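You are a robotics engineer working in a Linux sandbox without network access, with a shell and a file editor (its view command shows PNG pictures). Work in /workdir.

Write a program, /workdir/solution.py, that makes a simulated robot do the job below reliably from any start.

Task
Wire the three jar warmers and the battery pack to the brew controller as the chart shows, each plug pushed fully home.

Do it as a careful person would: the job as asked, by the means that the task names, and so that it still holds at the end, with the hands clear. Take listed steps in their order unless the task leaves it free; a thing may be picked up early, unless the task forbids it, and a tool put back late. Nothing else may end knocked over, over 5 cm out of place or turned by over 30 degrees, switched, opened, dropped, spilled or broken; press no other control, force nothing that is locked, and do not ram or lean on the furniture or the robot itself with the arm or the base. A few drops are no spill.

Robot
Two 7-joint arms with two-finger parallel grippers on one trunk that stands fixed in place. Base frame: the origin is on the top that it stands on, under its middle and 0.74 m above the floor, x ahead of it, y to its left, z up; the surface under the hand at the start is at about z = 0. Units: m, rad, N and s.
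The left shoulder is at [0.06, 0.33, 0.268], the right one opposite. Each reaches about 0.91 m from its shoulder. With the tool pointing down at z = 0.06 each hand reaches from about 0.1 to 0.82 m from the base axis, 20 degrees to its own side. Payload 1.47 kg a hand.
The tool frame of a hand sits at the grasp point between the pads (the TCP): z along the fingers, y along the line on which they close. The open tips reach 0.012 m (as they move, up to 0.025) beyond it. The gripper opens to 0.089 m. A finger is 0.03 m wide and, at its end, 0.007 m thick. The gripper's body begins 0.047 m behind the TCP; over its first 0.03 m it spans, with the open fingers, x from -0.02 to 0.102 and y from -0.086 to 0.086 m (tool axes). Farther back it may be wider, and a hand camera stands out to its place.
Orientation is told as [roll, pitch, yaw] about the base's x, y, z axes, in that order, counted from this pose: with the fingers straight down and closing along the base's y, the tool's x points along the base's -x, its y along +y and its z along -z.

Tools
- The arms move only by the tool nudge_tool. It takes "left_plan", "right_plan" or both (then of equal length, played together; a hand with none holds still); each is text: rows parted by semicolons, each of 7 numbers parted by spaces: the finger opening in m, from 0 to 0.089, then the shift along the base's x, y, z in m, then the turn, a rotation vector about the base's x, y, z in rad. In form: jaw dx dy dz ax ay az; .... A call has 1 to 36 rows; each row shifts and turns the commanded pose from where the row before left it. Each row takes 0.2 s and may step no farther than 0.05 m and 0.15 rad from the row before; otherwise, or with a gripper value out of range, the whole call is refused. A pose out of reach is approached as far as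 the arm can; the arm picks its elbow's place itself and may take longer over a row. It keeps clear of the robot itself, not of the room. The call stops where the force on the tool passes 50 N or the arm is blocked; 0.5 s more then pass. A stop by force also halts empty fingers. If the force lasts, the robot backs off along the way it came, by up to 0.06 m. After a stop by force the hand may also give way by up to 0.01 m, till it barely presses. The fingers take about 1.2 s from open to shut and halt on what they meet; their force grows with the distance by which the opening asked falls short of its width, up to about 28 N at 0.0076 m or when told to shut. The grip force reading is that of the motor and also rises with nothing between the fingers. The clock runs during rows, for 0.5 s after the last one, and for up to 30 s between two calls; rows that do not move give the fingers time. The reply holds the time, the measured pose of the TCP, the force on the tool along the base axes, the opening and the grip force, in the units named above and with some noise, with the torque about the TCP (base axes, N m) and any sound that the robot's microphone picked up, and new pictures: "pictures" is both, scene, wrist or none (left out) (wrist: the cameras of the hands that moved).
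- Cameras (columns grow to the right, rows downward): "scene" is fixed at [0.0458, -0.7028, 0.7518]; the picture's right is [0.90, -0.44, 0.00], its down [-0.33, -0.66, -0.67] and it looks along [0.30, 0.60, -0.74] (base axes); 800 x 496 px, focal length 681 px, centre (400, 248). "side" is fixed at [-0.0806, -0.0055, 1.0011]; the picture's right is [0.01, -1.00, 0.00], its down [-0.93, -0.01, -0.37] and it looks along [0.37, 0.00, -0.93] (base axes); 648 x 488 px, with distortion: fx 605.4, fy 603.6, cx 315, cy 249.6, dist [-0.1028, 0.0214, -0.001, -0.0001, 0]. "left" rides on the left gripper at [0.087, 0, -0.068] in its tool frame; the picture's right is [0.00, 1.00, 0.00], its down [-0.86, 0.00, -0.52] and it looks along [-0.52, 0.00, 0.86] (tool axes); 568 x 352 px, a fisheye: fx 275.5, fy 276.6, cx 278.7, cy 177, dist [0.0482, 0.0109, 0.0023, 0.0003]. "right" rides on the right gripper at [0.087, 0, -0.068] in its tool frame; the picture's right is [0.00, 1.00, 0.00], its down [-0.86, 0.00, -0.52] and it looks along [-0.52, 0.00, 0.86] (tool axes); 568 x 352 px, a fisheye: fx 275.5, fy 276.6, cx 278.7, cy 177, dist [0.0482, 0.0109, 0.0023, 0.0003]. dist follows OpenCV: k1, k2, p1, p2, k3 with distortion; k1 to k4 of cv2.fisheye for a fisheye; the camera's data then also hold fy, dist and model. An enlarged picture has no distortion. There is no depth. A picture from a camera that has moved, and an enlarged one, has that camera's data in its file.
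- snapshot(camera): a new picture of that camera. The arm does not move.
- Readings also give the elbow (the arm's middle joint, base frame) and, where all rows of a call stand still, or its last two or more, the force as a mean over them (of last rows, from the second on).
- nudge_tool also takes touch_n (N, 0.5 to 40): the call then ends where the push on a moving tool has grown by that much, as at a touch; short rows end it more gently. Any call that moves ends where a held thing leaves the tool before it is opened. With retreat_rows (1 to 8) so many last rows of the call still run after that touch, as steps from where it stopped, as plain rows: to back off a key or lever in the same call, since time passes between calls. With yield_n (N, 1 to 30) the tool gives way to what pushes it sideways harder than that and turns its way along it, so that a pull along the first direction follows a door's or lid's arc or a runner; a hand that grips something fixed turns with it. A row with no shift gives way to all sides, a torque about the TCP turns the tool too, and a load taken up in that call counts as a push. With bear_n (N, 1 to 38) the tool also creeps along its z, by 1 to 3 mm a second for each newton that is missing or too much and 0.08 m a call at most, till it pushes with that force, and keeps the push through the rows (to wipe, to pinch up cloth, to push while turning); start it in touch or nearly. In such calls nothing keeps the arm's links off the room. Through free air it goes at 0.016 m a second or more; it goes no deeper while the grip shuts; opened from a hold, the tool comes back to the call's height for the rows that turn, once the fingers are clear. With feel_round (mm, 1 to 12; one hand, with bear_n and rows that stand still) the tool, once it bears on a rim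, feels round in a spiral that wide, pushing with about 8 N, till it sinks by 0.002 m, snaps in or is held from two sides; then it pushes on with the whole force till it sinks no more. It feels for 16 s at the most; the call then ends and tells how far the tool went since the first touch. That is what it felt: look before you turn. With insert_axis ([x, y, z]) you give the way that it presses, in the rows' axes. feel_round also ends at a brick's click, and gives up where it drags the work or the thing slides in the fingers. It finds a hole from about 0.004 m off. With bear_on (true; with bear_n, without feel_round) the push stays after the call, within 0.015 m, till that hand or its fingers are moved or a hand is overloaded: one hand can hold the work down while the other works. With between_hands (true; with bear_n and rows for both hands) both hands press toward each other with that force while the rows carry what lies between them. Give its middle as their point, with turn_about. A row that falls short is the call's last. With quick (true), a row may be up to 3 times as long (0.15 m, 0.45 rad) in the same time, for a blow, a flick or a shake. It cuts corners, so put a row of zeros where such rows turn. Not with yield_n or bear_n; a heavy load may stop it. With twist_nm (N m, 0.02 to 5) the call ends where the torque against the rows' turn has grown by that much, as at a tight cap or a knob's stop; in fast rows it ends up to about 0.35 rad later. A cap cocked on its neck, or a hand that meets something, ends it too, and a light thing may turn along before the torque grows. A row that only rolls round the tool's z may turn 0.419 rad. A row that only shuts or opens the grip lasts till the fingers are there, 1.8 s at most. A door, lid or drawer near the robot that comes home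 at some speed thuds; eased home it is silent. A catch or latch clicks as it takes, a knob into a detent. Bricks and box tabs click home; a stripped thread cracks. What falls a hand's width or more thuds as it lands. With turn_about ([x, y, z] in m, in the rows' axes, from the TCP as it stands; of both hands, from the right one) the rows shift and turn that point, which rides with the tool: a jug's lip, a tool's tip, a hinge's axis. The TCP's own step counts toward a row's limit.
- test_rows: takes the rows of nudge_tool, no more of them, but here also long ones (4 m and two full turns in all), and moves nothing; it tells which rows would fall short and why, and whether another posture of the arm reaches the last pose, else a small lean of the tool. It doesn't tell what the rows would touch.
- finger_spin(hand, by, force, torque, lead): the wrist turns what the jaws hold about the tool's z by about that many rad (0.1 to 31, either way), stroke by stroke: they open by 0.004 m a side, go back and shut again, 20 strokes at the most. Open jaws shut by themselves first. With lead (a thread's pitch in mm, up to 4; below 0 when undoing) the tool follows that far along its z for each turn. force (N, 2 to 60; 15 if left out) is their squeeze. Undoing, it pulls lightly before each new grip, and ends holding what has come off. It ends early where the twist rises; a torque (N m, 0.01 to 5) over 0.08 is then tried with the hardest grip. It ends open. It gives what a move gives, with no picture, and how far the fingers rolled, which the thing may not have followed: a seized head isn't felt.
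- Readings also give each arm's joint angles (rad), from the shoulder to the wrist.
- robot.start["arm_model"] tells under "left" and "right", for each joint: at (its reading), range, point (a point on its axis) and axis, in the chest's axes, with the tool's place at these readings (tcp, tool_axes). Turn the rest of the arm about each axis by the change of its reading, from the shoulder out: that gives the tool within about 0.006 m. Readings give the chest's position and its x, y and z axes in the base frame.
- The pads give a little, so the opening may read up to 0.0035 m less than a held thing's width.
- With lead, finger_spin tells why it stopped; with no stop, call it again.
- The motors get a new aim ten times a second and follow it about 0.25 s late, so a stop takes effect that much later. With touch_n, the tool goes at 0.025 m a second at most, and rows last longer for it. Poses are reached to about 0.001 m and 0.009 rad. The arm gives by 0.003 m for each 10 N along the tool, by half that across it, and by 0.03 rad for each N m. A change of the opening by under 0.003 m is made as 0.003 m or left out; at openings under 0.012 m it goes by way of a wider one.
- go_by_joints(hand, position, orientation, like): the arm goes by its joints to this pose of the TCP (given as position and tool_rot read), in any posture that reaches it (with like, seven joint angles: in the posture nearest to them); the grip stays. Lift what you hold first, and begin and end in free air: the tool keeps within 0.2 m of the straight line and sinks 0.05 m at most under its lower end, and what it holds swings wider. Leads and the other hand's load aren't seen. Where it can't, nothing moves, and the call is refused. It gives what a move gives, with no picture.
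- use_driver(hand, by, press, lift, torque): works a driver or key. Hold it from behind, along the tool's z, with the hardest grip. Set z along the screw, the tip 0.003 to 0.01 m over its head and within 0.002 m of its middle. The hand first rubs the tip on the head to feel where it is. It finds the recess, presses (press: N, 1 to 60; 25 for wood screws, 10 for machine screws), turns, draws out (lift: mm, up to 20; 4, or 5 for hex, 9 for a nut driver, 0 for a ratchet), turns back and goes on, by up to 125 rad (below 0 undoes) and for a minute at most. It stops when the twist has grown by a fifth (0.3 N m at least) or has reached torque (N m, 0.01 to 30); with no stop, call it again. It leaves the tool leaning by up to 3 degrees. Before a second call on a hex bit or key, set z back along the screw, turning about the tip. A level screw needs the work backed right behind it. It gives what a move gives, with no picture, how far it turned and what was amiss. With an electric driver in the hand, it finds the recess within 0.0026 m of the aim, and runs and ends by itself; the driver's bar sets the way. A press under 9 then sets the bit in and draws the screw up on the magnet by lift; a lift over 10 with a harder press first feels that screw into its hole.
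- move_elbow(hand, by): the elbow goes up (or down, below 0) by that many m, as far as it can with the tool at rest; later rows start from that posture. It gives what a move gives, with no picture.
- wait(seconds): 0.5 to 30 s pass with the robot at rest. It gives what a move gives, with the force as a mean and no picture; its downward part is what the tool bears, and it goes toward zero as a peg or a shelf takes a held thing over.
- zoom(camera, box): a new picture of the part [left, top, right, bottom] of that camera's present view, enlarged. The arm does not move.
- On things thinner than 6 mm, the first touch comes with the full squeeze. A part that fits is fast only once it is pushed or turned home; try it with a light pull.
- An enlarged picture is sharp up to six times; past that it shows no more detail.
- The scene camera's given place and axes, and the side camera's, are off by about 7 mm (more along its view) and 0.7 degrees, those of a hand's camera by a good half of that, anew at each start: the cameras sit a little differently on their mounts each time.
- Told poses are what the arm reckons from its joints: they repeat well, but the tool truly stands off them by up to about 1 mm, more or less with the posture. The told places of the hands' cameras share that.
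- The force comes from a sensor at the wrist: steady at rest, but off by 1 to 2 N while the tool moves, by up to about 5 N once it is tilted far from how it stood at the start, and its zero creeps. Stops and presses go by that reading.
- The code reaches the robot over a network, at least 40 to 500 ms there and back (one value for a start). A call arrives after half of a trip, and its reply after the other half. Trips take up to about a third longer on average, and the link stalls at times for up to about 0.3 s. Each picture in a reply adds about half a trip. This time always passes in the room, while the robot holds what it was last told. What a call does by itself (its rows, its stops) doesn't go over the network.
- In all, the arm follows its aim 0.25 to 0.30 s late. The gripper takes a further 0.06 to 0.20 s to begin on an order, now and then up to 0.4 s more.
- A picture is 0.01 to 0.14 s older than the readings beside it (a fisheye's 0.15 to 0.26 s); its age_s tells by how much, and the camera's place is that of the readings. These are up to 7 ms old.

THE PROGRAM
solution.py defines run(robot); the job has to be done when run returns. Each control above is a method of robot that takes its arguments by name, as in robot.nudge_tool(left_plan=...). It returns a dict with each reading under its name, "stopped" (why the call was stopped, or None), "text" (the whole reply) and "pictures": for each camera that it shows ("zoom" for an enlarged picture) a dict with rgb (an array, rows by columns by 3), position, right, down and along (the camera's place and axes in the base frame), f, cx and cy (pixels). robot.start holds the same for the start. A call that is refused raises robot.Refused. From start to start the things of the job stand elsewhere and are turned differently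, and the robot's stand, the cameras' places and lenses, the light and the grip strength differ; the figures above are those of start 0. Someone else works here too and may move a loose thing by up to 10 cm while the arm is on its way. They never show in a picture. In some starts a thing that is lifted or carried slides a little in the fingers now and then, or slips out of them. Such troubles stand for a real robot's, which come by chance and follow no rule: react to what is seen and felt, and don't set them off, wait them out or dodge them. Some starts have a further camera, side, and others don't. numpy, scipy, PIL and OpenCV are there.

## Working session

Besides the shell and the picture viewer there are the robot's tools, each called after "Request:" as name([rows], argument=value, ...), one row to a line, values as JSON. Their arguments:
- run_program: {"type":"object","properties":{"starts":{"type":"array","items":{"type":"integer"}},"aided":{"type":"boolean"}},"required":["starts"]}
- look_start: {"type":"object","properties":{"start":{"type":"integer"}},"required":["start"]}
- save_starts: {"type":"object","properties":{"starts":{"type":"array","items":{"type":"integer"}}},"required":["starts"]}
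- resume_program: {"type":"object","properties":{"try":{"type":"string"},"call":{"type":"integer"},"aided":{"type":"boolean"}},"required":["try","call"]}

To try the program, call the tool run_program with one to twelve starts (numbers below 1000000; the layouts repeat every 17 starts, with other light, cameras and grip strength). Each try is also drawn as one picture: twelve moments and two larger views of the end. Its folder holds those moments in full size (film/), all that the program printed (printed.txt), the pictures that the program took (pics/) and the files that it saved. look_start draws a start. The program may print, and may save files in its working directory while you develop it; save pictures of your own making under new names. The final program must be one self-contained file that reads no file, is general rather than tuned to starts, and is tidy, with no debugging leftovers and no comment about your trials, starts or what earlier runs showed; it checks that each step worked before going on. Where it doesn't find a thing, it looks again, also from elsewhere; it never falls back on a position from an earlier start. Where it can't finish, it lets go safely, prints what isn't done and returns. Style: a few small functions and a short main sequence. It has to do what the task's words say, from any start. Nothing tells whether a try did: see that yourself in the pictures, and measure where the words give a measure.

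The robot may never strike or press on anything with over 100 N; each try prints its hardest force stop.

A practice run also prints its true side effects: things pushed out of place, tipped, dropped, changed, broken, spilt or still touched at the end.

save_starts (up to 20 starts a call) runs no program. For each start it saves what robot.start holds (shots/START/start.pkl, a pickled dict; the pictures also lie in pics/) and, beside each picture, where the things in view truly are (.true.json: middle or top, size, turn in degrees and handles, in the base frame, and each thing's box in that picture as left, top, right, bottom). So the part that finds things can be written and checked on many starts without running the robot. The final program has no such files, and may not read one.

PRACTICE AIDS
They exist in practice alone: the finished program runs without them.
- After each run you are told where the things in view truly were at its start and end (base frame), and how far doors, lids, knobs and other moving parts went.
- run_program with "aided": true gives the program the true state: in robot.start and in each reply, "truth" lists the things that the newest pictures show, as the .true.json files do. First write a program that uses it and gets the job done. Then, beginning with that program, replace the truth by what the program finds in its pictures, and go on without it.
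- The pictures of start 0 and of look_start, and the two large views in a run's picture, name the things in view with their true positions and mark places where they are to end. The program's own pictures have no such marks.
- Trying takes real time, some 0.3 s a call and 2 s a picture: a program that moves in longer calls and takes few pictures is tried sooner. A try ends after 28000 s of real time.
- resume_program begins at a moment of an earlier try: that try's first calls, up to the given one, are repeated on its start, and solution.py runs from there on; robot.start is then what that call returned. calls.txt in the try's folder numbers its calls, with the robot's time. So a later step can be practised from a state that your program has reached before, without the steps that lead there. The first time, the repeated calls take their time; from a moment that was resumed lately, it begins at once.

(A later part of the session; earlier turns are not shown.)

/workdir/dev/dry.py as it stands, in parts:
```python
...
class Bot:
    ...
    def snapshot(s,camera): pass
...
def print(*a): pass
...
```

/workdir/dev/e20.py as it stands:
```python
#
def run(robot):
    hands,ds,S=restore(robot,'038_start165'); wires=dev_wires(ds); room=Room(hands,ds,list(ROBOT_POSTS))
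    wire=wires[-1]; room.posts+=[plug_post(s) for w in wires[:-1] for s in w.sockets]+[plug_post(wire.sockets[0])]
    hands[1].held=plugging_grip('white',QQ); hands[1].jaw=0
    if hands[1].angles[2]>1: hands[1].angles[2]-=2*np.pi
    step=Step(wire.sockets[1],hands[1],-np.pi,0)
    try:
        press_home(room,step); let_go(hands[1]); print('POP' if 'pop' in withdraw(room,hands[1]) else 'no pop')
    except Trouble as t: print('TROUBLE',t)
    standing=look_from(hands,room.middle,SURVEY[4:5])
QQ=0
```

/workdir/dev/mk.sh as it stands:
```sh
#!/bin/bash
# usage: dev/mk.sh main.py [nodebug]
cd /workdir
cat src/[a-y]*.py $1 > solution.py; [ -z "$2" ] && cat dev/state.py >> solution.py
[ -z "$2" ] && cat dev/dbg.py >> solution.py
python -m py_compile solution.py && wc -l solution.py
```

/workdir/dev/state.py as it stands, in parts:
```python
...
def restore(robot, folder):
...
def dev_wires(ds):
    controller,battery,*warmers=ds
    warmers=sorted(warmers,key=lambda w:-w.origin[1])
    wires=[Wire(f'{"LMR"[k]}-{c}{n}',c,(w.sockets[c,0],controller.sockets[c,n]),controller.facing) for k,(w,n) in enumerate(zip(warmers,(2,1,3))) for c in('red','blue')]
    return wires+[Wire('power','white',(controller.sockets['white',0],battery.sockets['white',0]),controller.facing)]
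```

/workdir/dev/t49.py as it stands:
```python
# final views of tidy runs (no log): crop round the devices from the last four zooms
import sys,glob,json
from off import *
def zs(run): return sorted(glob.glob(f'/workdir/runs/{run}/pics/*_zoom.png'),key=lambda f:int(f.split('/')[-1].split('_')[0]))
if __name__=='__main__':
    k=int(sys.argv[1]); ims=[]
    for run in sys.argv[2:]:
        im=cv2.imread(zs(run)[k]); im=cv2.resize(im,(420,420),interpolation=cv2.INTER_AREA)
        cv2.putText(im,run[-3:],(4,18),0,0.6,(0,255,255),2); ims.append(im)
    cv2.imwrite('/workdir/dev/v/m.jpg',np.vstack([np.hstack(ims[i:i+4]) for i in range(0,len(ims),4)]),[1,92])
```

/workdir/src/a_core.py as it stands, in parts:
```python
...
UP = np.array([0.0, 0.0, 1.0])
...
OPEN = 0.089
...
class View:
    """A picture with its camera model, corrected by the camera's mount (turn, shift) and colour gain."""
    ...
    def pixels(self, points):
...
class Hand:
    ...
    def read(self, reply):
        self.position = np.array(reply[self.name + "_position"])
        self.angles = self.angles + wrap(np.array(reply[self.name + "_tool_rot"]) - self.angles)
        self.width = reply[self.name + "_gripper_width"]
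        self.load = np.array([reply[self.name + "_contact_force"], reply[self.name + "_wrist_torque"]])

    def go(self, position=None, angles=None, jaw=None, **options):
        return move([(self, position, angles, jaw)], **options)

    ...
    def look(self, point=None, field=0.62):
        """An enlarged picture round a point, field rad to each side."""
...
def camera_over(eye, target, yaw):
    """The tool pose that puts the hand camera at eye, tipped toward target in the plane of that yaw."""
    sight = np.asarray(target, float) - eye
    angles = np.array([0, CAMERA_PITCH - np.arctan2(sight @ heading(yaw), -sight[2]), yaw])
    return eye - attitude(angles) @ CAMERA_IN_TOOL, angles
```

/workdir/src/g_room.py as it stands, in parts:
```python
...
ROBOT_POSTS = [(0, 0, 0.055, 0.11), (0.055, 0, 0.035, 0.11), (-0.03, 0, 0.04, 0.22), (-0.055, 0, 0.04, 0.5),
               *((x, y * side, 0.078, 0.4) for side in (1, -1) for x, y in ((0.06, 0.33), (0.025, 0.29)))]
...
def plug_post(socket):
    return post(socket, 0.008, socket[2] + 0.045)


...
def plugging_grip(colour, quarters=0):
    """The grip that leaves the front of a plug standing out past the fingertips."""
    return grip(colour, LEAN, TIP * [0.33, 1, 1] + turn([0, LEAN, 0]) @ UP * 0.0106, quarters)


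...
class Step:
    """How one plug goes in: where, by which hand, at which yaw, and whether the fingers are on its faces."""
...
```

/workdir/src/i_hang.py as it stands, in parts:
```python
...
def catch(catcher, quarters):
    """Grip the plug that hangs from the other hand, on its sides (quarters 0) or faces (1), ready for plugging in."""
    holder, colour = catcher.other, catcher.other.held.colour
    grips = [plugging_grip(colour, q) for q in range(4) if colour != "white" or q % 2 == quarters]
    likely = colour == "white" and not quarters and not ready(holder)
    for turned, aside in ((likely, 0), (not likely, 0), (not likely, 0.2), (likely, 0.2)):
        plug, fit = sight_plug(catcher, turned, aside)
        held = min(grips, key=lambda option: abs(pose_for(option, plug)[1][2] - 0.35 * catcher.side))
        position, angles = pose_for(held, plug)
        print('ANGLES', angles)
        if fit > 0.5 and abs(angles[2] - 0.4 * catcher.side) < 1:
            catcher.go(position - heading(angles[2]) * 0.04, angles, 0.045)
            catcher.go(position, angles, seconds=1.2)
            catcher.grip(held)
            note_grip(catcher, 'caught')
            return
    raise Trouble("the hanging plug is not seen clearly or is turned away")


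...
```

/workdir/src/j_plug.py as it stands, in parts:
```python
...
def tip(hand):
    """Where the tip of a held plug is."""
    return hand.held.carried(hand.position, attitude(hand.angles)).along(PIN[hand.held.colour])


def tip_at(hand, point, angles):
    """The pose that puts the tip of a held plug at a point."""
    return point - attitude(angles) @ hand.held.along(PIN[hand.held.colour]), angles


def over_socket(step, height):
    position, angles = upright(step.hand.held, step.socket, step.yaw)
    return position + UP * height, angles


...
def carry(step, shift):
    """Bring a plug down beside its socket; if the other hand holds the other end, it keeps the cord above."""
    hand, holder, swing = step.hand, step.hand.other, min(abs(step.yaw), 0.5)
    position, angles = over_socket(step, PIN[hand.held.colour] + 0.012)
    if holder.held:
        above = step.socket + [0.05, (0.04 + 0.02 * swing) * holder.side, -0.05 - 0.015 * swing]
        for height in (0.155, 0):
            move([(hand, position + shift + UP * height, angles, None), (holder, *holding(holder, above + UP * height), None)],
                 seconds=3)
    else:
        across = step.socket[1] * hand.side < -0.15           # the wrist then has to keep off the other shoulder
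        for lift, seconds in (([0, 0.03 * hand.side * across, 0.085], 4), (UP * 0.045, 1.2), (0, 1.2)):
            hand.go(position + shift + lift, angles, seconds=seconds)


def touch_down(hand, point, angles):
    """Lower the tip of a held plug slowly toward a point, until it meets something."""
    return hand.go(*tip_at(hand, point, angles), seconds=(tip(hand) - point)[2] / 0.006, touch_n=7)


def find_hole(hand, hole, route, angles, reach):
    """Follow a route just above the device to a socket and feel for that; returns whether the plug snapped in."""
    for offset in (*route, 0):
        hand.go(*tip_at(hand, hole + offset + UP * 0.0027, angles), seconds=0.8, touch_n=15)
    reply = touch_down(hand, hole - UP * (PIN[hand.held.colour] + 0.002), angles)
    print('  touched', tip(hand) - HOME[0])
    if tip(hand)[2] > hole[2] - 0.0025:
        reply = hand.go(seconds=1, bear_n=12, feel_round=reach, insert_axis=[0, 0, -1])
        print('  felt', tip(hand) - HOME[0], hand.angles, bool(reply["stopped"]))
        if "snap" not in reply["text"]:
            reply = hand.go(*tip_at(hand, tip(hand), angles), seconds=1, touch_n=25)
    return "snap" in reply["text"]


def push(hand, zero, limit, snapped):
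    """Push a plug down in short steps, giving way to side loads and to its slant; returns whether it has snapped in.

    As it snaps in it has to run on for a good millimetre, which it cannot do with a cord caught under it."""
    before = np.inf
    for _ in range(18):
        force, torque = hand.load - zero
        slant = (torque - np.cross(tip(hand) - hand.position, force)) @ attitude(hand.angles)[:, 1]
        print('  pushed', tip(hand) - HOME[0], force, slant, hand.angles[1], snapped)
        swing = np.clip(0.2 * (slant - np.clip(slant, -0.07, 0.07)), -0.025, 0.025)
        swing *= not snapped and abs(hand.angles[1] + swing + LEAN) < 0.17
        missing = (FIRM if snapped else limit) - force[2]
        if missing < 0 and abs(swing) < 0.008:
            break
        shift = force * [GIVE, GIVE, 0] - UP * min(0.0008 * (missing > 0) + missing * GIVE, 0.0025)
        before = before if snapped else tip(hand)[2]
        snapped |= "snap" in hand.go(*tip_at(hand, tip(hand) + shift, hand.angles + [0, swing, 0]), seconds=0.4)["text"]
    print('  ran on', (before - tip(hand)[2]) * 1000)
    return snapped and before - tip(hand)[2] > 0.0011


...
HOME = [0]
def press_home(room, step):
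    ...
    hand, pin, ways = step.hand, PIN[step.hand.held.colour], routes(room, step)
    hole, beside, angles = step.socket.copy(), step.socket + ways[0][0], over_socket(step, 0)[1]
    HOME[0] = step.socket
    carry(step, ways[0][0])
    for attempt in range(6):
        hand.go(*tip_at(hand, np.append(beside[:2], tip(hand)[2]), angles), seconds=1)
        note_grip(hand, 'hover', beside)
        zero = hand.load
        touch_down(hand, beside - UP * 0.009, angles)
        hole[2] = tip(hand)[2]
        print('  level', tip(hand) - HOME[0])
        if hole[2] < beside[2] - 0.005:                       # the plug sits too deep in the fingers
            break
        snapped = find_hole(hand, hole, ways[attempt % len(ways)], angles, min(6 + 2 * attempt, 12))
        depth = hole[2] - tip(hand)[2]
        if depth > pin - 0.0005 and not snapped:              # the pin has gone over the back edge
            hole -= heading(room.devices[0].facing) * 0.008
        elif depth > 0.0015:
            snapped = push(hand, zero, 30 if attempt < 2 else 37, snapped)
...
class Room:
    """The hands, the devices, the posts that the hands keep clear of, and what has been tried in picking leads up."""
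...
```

View /workdir/dev/v/m.jpg

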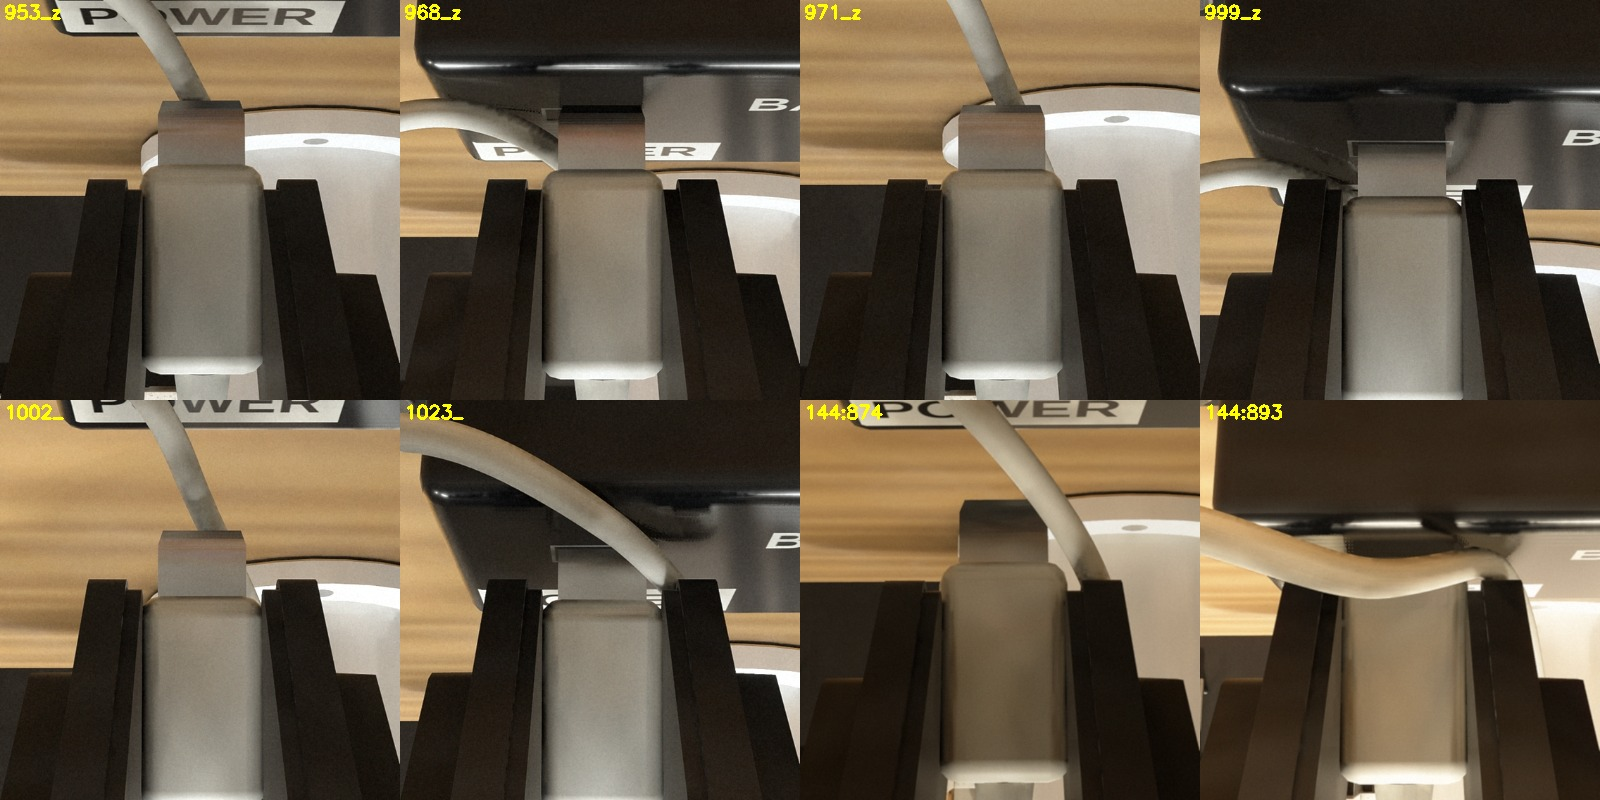

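```bash
cd /workdir; cat > dev/e21.py <<'E'
#
def shot(r,point,h=70):
    global CAM
    if 'CAM' not in globals(): CAM=View(r.snapshot(camera='scene')['pictures']['scene'])
    x,y=CAM.pixels(point); x,y=np.clip(x,h,800-h),np.clip(y,h,496-h); r.zoom(camera='scene',box=[int(x-h),int(y-h),int(x+h),int(y+h)])
def run(robot):
    hands,ds,S=restore(robot,'038_start165'); wires=dev_wires(ds); room=Room(hands,ds,list(ROBOT_POSTS))
    wire=wires[-1]; room.posts+=[plug_post(s) for w in wires[:-1] for s in w.sockets]+[plug_post(wire.sockets[0])]
    hand=hands[1]; hand.held=plugging_grip('white',0); hand.jaw=0
    if hand.angles[2]>1: hand.angles[2]-=2*np.pi
    step=Step(wire.sockets[1],hand,-np.pi,0); hole=step.socket; angles=over_socket(step,0)[1]
    eye=hole+[-0.03,0.2,0.22]
    hands[0].go(*camera_over(eye,hole+[-0.03,0,0.04],-np.pi/2+2*np.pi*0 if 0 else np.pi/2),OPEN) if 0 else None
    def see(): shot(robot,hole+[0,0.04,0.04],100); hand.look(tip(hand),0.5)
    carry(step,np.array([-0.027,0,0])); see()
    for off in ([-0.027,0,0.006],[-0.06,0,0.03],[-0.06,0,0.005],[-0.027,0,0.005],[0,0,0.004],[0,0,0.04],[0,-0.05,0.03],[0,-0.05,0.005],[0,0,0.004],[0,0,0.04],[0.03,0,0.005],[0,0,0.004]):
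        hand.go(*tip_at(hand,hole+off,angles),seconds=1.5,touch_n=15)
        if off[2]<0.02: print('AT',off,robot.n); see()
    hand.go(hand.position+UP*0.05)
E
dev/mk.sh dev/e21.py
```

```text
1434 solution.py
```

Request:
resume_program(try="038_start165", call=878, aided=true)

```text
start 165: the program ran to its end; ended at 2041 s after 39 calls; force stops 0; side effects: white lead6 b is still touched; picture: runs/040_start165/film.png
truly, at the start (base frame, m): red lead middle [0.214, 0.222, 0.003]; red plug middle [0.243, 0.127, 0.007], turned -151.0 degrees; red plug middle [0.278, 0.146, 0.007], turned -152.0 degrees; red lead middle [0.448, -0.378, 0.003]; red plug middle [0.43, -0.28, 0.007], turned 179.0 degrees; red plug middle [0.47, -0.281, 0.007], turned 179.0 degrees; red lead middle [0.444, 0.266, 0.003]; red plug middle [0.417, 0.17, 0.007], turned 176.0 degrees; red plug middle [0.457, 0.167, 0.007], turned 176.0 degrees; blue lead middle [0.546, -0.394, 0.003]; blue plug middle [0.519, -0.296, 0.007], turned -175.0 degrees; blue plug middle [0.558, -0.293, 0.007], turned -175.0 degrees; blue lead middle [0.334, 0.256, 0.003]; blue plug middle [0.318, 0.156, 0.007], turned -178.0 degrees; blue plug middle [0.358, 0.158, 0.007], turned -178.0 degrees; blue lead middle [0.509, 0.266, 0.003]
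truly, at the end (base frame, m): red lead middle [0.405, 0.022, 0.087]; red plug middle [0.319, 0.054, 0.046], turned 0.0 degrees; red plug middle [0.415, -0.028, 0.042], turned 91.0 degrees; red lead middle [0.391, 0.018, 0.108]; red plug middle [0.415, 0.09, 0.042], turned -91.0 degrees; red plug middle [0.32, 0.022, 0.046], turned 0.0 degrees; red lead middle [0.395, -0.047, 0.099]; red plug middle [0.415, -0.145, 0.042], turned 90.0 degrees; red plug middle [0.319, -0.01, 0.046], turned -1.0 degrees; blue lead middle [0.398, -0.032, 0.107]; blue plug middle [0.415, 0.046, 0.04], turned -91.0 degrees; blue plug middle [0.319, -0.08, 0.044], turned 0.0 degrees; blue lead middle [0.397, -0.019, 0.1]; blue plug middle [0.319, -0.048, 0.044], turned -1.0 degrees; blue plug middle [0.415, -0.072, 0.04], turned 93.0 degrees; blue lead middle [0.393, -0.112, 0.101]
```

```bash
cd /workdir; cp old/final_14a.py solution.py; cd dev; python - <<'E'
import cv2,numpy as np
from t49 import zs
fs=zs('040_start165'); ims=[cv2.resize(cv2.imread(f),(330,330),interpolation=cv2.INTER_AREA) for f in fs]; print(len(ims))
names=['hover','-27,0,6','-60,0,5','-27,0,5','0,0,4','0,-50,5','0,0,4','30,0,5','0,0,4']
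cols=[]
for i in range(0,len(ims),2):
    cv2.putText(ims[i],names[i//2],(4,18),0,0.6,(0,255,255),2); cols.append(np.vstack([ims[i],ims[i+1][::-1,::-1]]))
while len(cols)%5: cols.append(cols[0]*0)
cv2.imwrite('v/m.jpg',np.vstack([np.hstack(cols[i:i+5]) for i in range(0,len(cols),5)]),[1,90])
E
```

```text
18
```

View /workdir/dev/v/m.jpg

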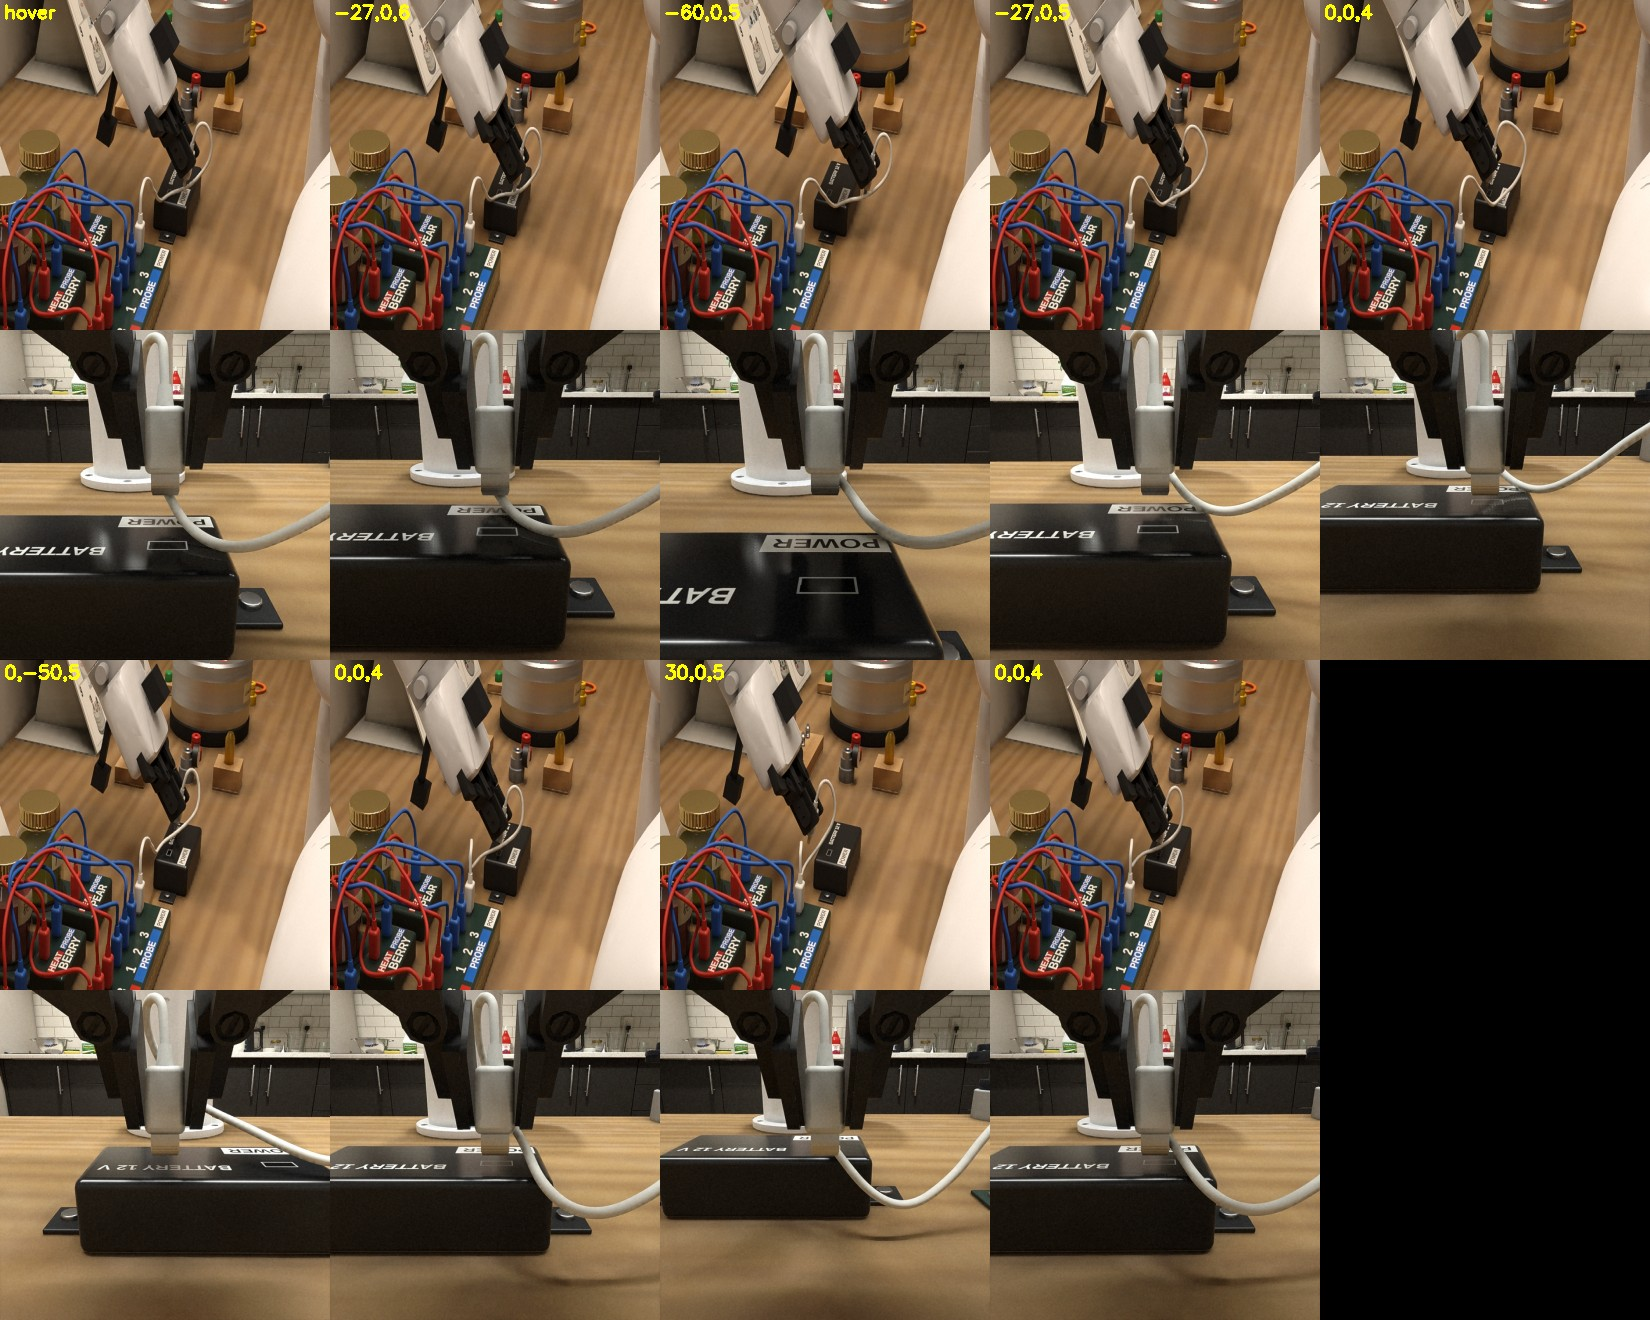

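```bash
cd /workdir/dev; cat > t51.py <<'E'
import re,glob,numpy as np
def nums(s): return [float(x) for x in re.findall(r'-?\d+\.\d*(?:e[-+]?\d+)?',s)]
L={};R=[];D={}
for f in sorted(glob.glob('/workdir/runs/03[567]_*/log.txt')):
    first=True; ang=None
    for l in open(f,errors='ignore'):
        if l.startswith('GRIP hover'): col=l.split()[3]
        elif l.startswith('  level'):
            lev=nums(l)[2]*1000
            if first: L.setdefault(col,[]).append(lev)
            first=False
        elif l.startswith('  eased'): z=nums(l)[2]*1000
        elif l.startswith('GRIP pressed'): first=True; D.setdefault(col,[]).append(lev-z)
        elif l.startswith('TROUBLE'):
            first=True
            if ang is not None and ('short' in l or 'missed' in l): R.append((*ang,0))
            ang=None
        elif l.startswith('ANGLES'): ang=nums(l)
        elif l.startswith('GRIP caught'): R.append((*ang,1)); ang=None
for c in L: v=np.array(L[c]); print(c,len(v),'level',np.percentile(v,[0,5,50,90,95,99,100]).round(1),'>1:',(v>1).sum(),'>1.5:',(v>1.5).sum(),'depth',np.percentile(D[c],[0,2,10,50,90,100]).round(1))
R=np.array(R); ok=R[R[:,3]==1]; print(len(ok),'roll',np.percentile(abs(ok[:,0]),[50,90,99,100]).round(2),'pitch',np.percentile(ok[:,1],[0,1,50,99,100]).round(2)); print(R[R[:,3]==0].round(2)); print(ok[abs(ok[:,0])>0.75].round(2))
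E
python t51.py
```

```text
blue 210 level [-4.8 -2.  -0.2  0.9  1.2  2.2  2.6] >1: 18 >1.5: 7 depth [ 8.5 10.2 11.4 13.9 14.3 18.5]
red 212 level [-3.7 -1.4  0.4  1.7  1.9  3.3  4.4] >1: 52 >1.5: 26 depth [ 4.6  5.6  6.9  9.4  9.7 12.3]
white 69 level [-3.8 -1.5  0.   1.   1.3  1.6  1.7] >1: 7 >1.5: 2 depth [ 3.6  5.5  7.2  8.8  9.2 10.8]
595 roll [0.15 0.52 0.7  1.3 ] pitch [-1.51 -1.08 -0.8  -0.53 -0.35]
[[-0.41 -0.36 -0.5   0.  ]
 [-1.38 -0.62  1.35  0.  ]
 [-1.72 -1.15  1.37  0.  ]
 [-0.81 -1.3   0.82  0.  ]
 [-1.62 -1.05  1.35  0.  ]
 [-1.67 -1.1   1.34  0.  ]
 [-1.67 -1.1   1.37  0.  ]
 [ 0.1  -1.02 -0.44  0.  ]
 [ 2.49 -1.39 -0.98  0.  ]
 [ 2.75 -1.43 -1.29  0.  ]
 [ 2.4  -1.37 -0.84  0.  ]]
[[ 1.15 -0.61 -0.95  1.  ]
 [ 0.84 -1.    0.09  1.  ]
 [ 0.84 -0.73 -0.36  1.  ]
 [-0.79 -0.94  0.53  1.  ]
 [ 1.3  -0.44 -0.01  1.  ]
 [-0.77 -0.78 -0.5   1.  ]]
```

```bash
cd /workdir; python - <<'E'
p='src/j_plug.py'; s=open(p).read()
old='''        across = step.socket[1] * hand.side < -0.15           # the wrist then has to keep off the other shoulder
        for lift, seconds in (([0, 0.03 * hand.side * across, 0.085], 4), (UP * 0.045, 1.2), (0, 1.2)):
            hand.go(position + shift + lift, angles, seconds=seconds)
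'''
new='''        aside = hand.side * (step.socket[1] * hand.side < -0.15)      # keeps the wrist off the other shoulder
        hand.go(position + shift + [0, 0.03 * aside, 0.085], angles, seconds=4)
        hand.go(position + shift + [0, 0.018 * aside, 0.045], angles, seconds=1.2, touch_n=15)
        hand.go(position + shift, angles, seconds=1.2)
'''
assert old in s; s=s.replace(old,new)
old='''def find_hole('''
new='''def feel_level(hand, socket, offset, angles):
    """The height of a held plug's tip on the device beside a socket.

    A high touch may have been on a cord, so it is repeated nearer to the socket."""
    touch_down(hand, socket + offset - UP * 0.009, angles)
    if tip(hand)[2] > socket[2] + 0.001:
        print('  high', tip(hand) - HOME[0])
        hand.go(*tip_at(hand, tip(hand) - 0.4 * offset + UP * 0.0027, angles), seconds=0.8, touch_n=15)
        touch_down(hand, socket + 0.6 * offset - UP * 0.009, angles)
    return tip(hand)[2]


def find_hole('''
assert old in s; s=s.replace(old,new)
old='''        touch_down(hand, beside - UP * 0.009, angles)
        hole[2] = tip(hand)[2]
'''
new='''        hole[2] = feel_level(hand, step.socket, ways[0][0], angles)
'''
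assert old in s; s=s.replace(old,new)
old='''    As it snaps in it has to run on for a good millimetre, which it cannot do with a cord caught under it."""'''
new='''    As a round pin snaps in it has to run on for a good millimetre, which it cannot do with a cord caught under its plug.
    The flat blade only snaps at the very end of its way."""'''
assert old in s; s=s.replace(old,new)
old='''    return snapped and before - tip(hand)[2] > 0.0011'''
new='''    return snapped and (hand.held.colour == "white" or before - tip(hand)[2] > 0.0011)'''
assert old in s; s=s.replace(old,new)
open(p,'w').write(s)
p='src/i_hang.py'; s=open(p).read()
old='''        if fit > 0.5 and abs(angles[2] - 0.4 * catcher.side) < 1:'''
new='''        if fit > 0.5 and abs(angles[0]) < 1.35 and abs(angles[2] - 0.4 * catcher.side) < 1:'''
assert old in s; s=s.replace(old,new)
open(p,'w').write(s)
E
dev/mk.sh dev/e20.py; cd dev; python dry.py 4 2>&1 | cut -c1-120 | tail -22
```

```text
1440 solution.py
LAYOUT 0.184 -0.129
  leaning 1  power [('left', 270, 1), ('right', -180, 0)] picker right call 0 2
     ask:101 gap (0.028, 'wrist', 'wrist') cord 0.266 room 0.129 sv 0.110  T -137
  leaning -1  M-red1 [('left', 0, 0), ('right', 10, 0)] picker left call 0 182
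  leaning -1  R-blue3 [('left', -30, 0), ('right', -45, 0)] picker left call 0 328
     ask:101 gap (0.152, 'finger', 'wrist') cord 0.296 room 0.110 sv 0.110  T 0
  leaning -1  M-blue1 [('left', 0, 0), ('right', -20, 0)] picker left call 0 471
  leaning -1  L-blue2 [('right', 5, 0), ('left', -10, 0)] picker right call 0 613
  leaning 1  R-red3 [('left', -10, 0), ('right', -10, 0)] picker left call 0 759
     ask:101 gap (0.152, 'finger', 'wrist') cord 0.296 room 0.110 sv 0.110  T 0
     ask:101 gap (0.03, 'wrist', 'upper') cord 0.251 room 0.003 sv 0.119  T 20
     ask:101 gap (0.03, 'wrist', 'upper') cord 0.251 room 0.003 sv 0.119  T 20
     ask:101 gap (0.028, 'wrist', 'upper') cord 0.251 room 0.003 sv 0.115  T 20
  leaning -1  L-red2 [('right', 0, 0), ('left', 0, 0)] picker right call 0 902
```

Request:
resume_program(try="038_start165", call=878, aided=true)

```text
start 165: the program ran to its end; ended at 2159 s after 99 calls; force stops 0; side effects: none; picture: runs/041_start165/film.png
truly, at the start (base frame, m): red lead middle [0.214, 0.222, 0.003]; red plug middle [0.243, 0.127, 0.007], turned -151.0 degrees; red plug middle [0.278, 0.146, 0.007], turned -152.0 degrees; red lead middle [0.448, -0.378, 0.003]; red plug middle [0.43, -0.28, 0.007], turned 179.0 degrees; red plug middle [0.47, -0.281, 0.007], turned 179.0 degrees; red lead middle [0.444, 0.266, 0.003]; red plug middle [0.417, 0.17, 0.007], turned 176.0 degrees; red plug middle [0.457, 0.167, 0.007], turned 176.0 degrees; blue lead middle [0.546, -0.394, 0.003]; blue plug middle [0.519, -0.296, 0.007], turned -175.0 degrees; blue plug middle [0.558, -0.293, 0.007], turned -175.0 degrees; blue lead middle [0.334, 0.256, 0.003]; blue plug middle [0.318, 0.156, 0.007], turned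 -178.0 degrees; blue plug middle [0.358, 0.158, 0.007], turned -178.0 degrees; blue lead middle [0.509, 0.266, 0.003]
truly, at the end (base frame, m): red lead middle [0.405, 0.022, 0.087]; red plug middle [0.319, 0.054, 0.046], turned 0.0 degrees; red plug middle [0.415, -0.028, 0.042], turned 91.0 degrees; red lead middle [0.391, 0.018, 0.108]; red plug middle [0.415, 0.09, 0.042], turned -91.0 degrees; red plug middle [0.32, 0.022, 0.046], turned 0.0 degrees; red lead middle [0.395, -0.047, 0.099]; red plug middle [0.415, -0.145, 0.042], turned 90.0 degrees; red plug middle [0.319, -0.01, 0.046], turned -1.0 degrees; blue lead middle [0.398, -0.032, 0.107]; blue plug middle [0.415, 0.046, 0.04], turned -91.0 degrees; blue plug middle [0.319, -0.08, 0.044], turned 0.0 degrees; blue lead middle [0.397, -0.019, 0.1]; blue plug middle [0.319, -0.048, 0.044], turned -1.0 degrees; blue plug middle [0.415, -0.072, 0.04], turned 93.0 degrees; blue lead middle [0.393, -0.112, 0.101]
```

```bash
cd /workdir; cp old/final_14a.py solution.py; grep -av '^  \[' runs/041_start165/log.txt | cut -c1-150 | sed -E 's/(\.[0-9]{3})[0-9]{6,}/\1/g' | head -80; cd dev; python - <<'E'
import cv2,numpy as np
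from t49 import zs
fs=zs('041_start165'); ims=[cv2.resize(cv2.imread(f),(400,400),interpolation=cv2.INTER_AREA)[::-1,::-1].copy() for f in fs]; print(len(ims))
while len(ims)%4: ims.append(ims[0]*0)
cv2.imwrite('v/m.jpg',np.vstack([np.hstack(ims[i:i+4]) for i in range(0,len(ims),4)]),[1,90])
E
```

```text
GRIP hover right white call 9 width 0.0172 truth None ('front-socket', [-0.0, -0.1, 20.6])
  high [-0.0265 -0.      0.0024]
  level [-0.0155 -0.0001 -0.0008]
  touched [-0.0002 -0.0004 -0.0009]
  felt [-0.003   0.0015 -0.0028] [ 0.019  -0.749  -3.1472] True
  pushed [-0.0029  0.0017 -0.0027] [-0.4 -0.5  0.5] -0.017 -0.726 False
  pushed [-0.0029  0.0016 -0.0031] [-1.5 -0.4  6.5] -0.063 -0.727 False
  pushed [-0.0031  0.0013 -0.0033] [-2.8 -0.9 13.1] -0.042 -0.733 False
  pushed [-0.003   0.0013 -0.0034] [-4.   0.  22.6] 0.014 -0.736 False
  pushed [-0.003   0.0013 -0.0034] [-3.5 -1.4 28.5] 0.001 -0.736 False
  pushed [-0.0027  0.0012 -0.0051] [-1.5 -0.4 26.7] -0.050 -0.730 False
  pushed [-0.0026  0.0012 -0.0056] [-2.2 -0.1 29.8] 0.001 -0.733 False
  pushed [-0.0027  0.0014 -0.0056] [-2.5 -0.3 30.8] 0.001 -0.736 False
  ran on -0.039
  eased [-0.0026  0.0013 -0.0057] [2.  1.5 2.3] -0.155
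GRIP jammed right white call 31 width 0.0169 truth None ('front-socket', [-2.7, 1.3, 3.3])
GRIP hover right white call 34 width 0.0169 truth None ('front-socket', [-0.7, -0.7, 25.9])
  high [-0.0265 -0.0002  0.002 ]
  level [-0.0162 -0.0007  0.0013]
  touched [-0.003   0.0019 -0.0021]
  pushed [-0.003   0.0019 -0.0021] [-1.6 -0.2  1.6] 0.086 -0.721 False
  pushed [-0.0033  0.0016 -0.0032] [-1.9 -0.3  5. ] -0.017 -0.722 False
  pushed [-0.0034  0.0014 -0.0037] [-3.1 -0.2  9.9] 0.065 -0.725 False
  pushed [-0.0031  0.0013 -0.0039] [-3.2 -2.  19.6] 0.085 -0.728 False
  pushed [-0.0029  0.0012 -0.0039] [-3.8  1.2 25.7] 0.055 -0.724 False
  pushed [-0.003   0.0012 -0.0039] [-3.9 -0.5 28.4] 0.046 -0.725 False
  pushed [-0.0027  0.0014 -0.0054] [-2.9 -0.5 28.7] 0.092 -0.720 False
  pushed [-0.0027  0.0014 -0.0055] [-2.3  0.3 30.5] 0.117 -0.718 False
  pushed [-0.0028  0.0012 -0.006 ] [-2.3  0.9 30.5] 0.099 -0.704 False
  ran on 0.482
  eased [-0.0028  0.0012 -0.0061] [2.3 0.1 1.7] -0.105
GRIP jammed right white call 58 width 0.0169 truth None ('front-socket', [-3.2, 1.2, 2.9])
GRIP hover right white call 61 width 0.0169 truth None ('front-socket', [-0.8, 0.5, 25.3])
  high [-0.0265 -0.0002  0.0013]
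  level [-0.0166 -0.0001  0.001 ]
  touched [-0.0033  0.001  -0.0038]
  pushed [-0.0033  0.001  -0.0038] [-1.   0.   0.7] -0.039 -0.698 False
  pushed [-0.0032  0.001  -0.0041] [-2.6  1.1  6. ] 0.039 -0.698 False
  pushed [-0.0032  0.0011 -0.0042] [-4.4 -0.3 16.5] 0.047 -0.699 False
  pushed [-0.0032  0.001  -0.0042] [-4.1 -1.5 22.5] 0.065 -0.699 False
  pushed [-0.0031  0.001  -0.0042] [-3.9 -1.1 28.6] 0.048 -0.699 False
  pushed [-0.0029  0.0011 -0.0064] [-3.3 -0.2 31.5] 0.035 -0.698 False
  pushed [-0.0029  0.0009 -0.0073] [-2.8  0.9 33. ] 0.060 -0.697 False
  pushed [-0.003   0.0008 -0.009 ] [-2.8  0.8 32.8] 0.058 -0.697 False
  pushed [-0.0031  0.001  -0.0108] [-1.6 -2.  32.1] 0.064 -0.694 False
  pushed [-0.0033  0.0011 -0.012 ] [-0.9  1.3 34.9] 0.017 -0.694 False
  pushed [-0.0033  0.001  -0.0121] [-1.1 -0.2 36.5] 0.076 -0.694 False
  pushed [-0.0033  0.001  -0.0122] [-1.7 -0.9 39.9] 0.090 -0.694 False
  ran on 0.099
  eased [-0.0033  0.0009 -0.0117] [ 2.3 -0.6  2. ] 0.418
GRIP jammed right white call 90 width 0.0169 truth None ('front-socket', [-3.7, 1.0, -2.8])
GRIP hover right white call 93 width 0.0169 truth None ('front-socket', [-0.3, 0.1, 20.3])
  level [-0.0269  0.0007 -0.0068]
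TROUBLE a plug would not go home
9
```

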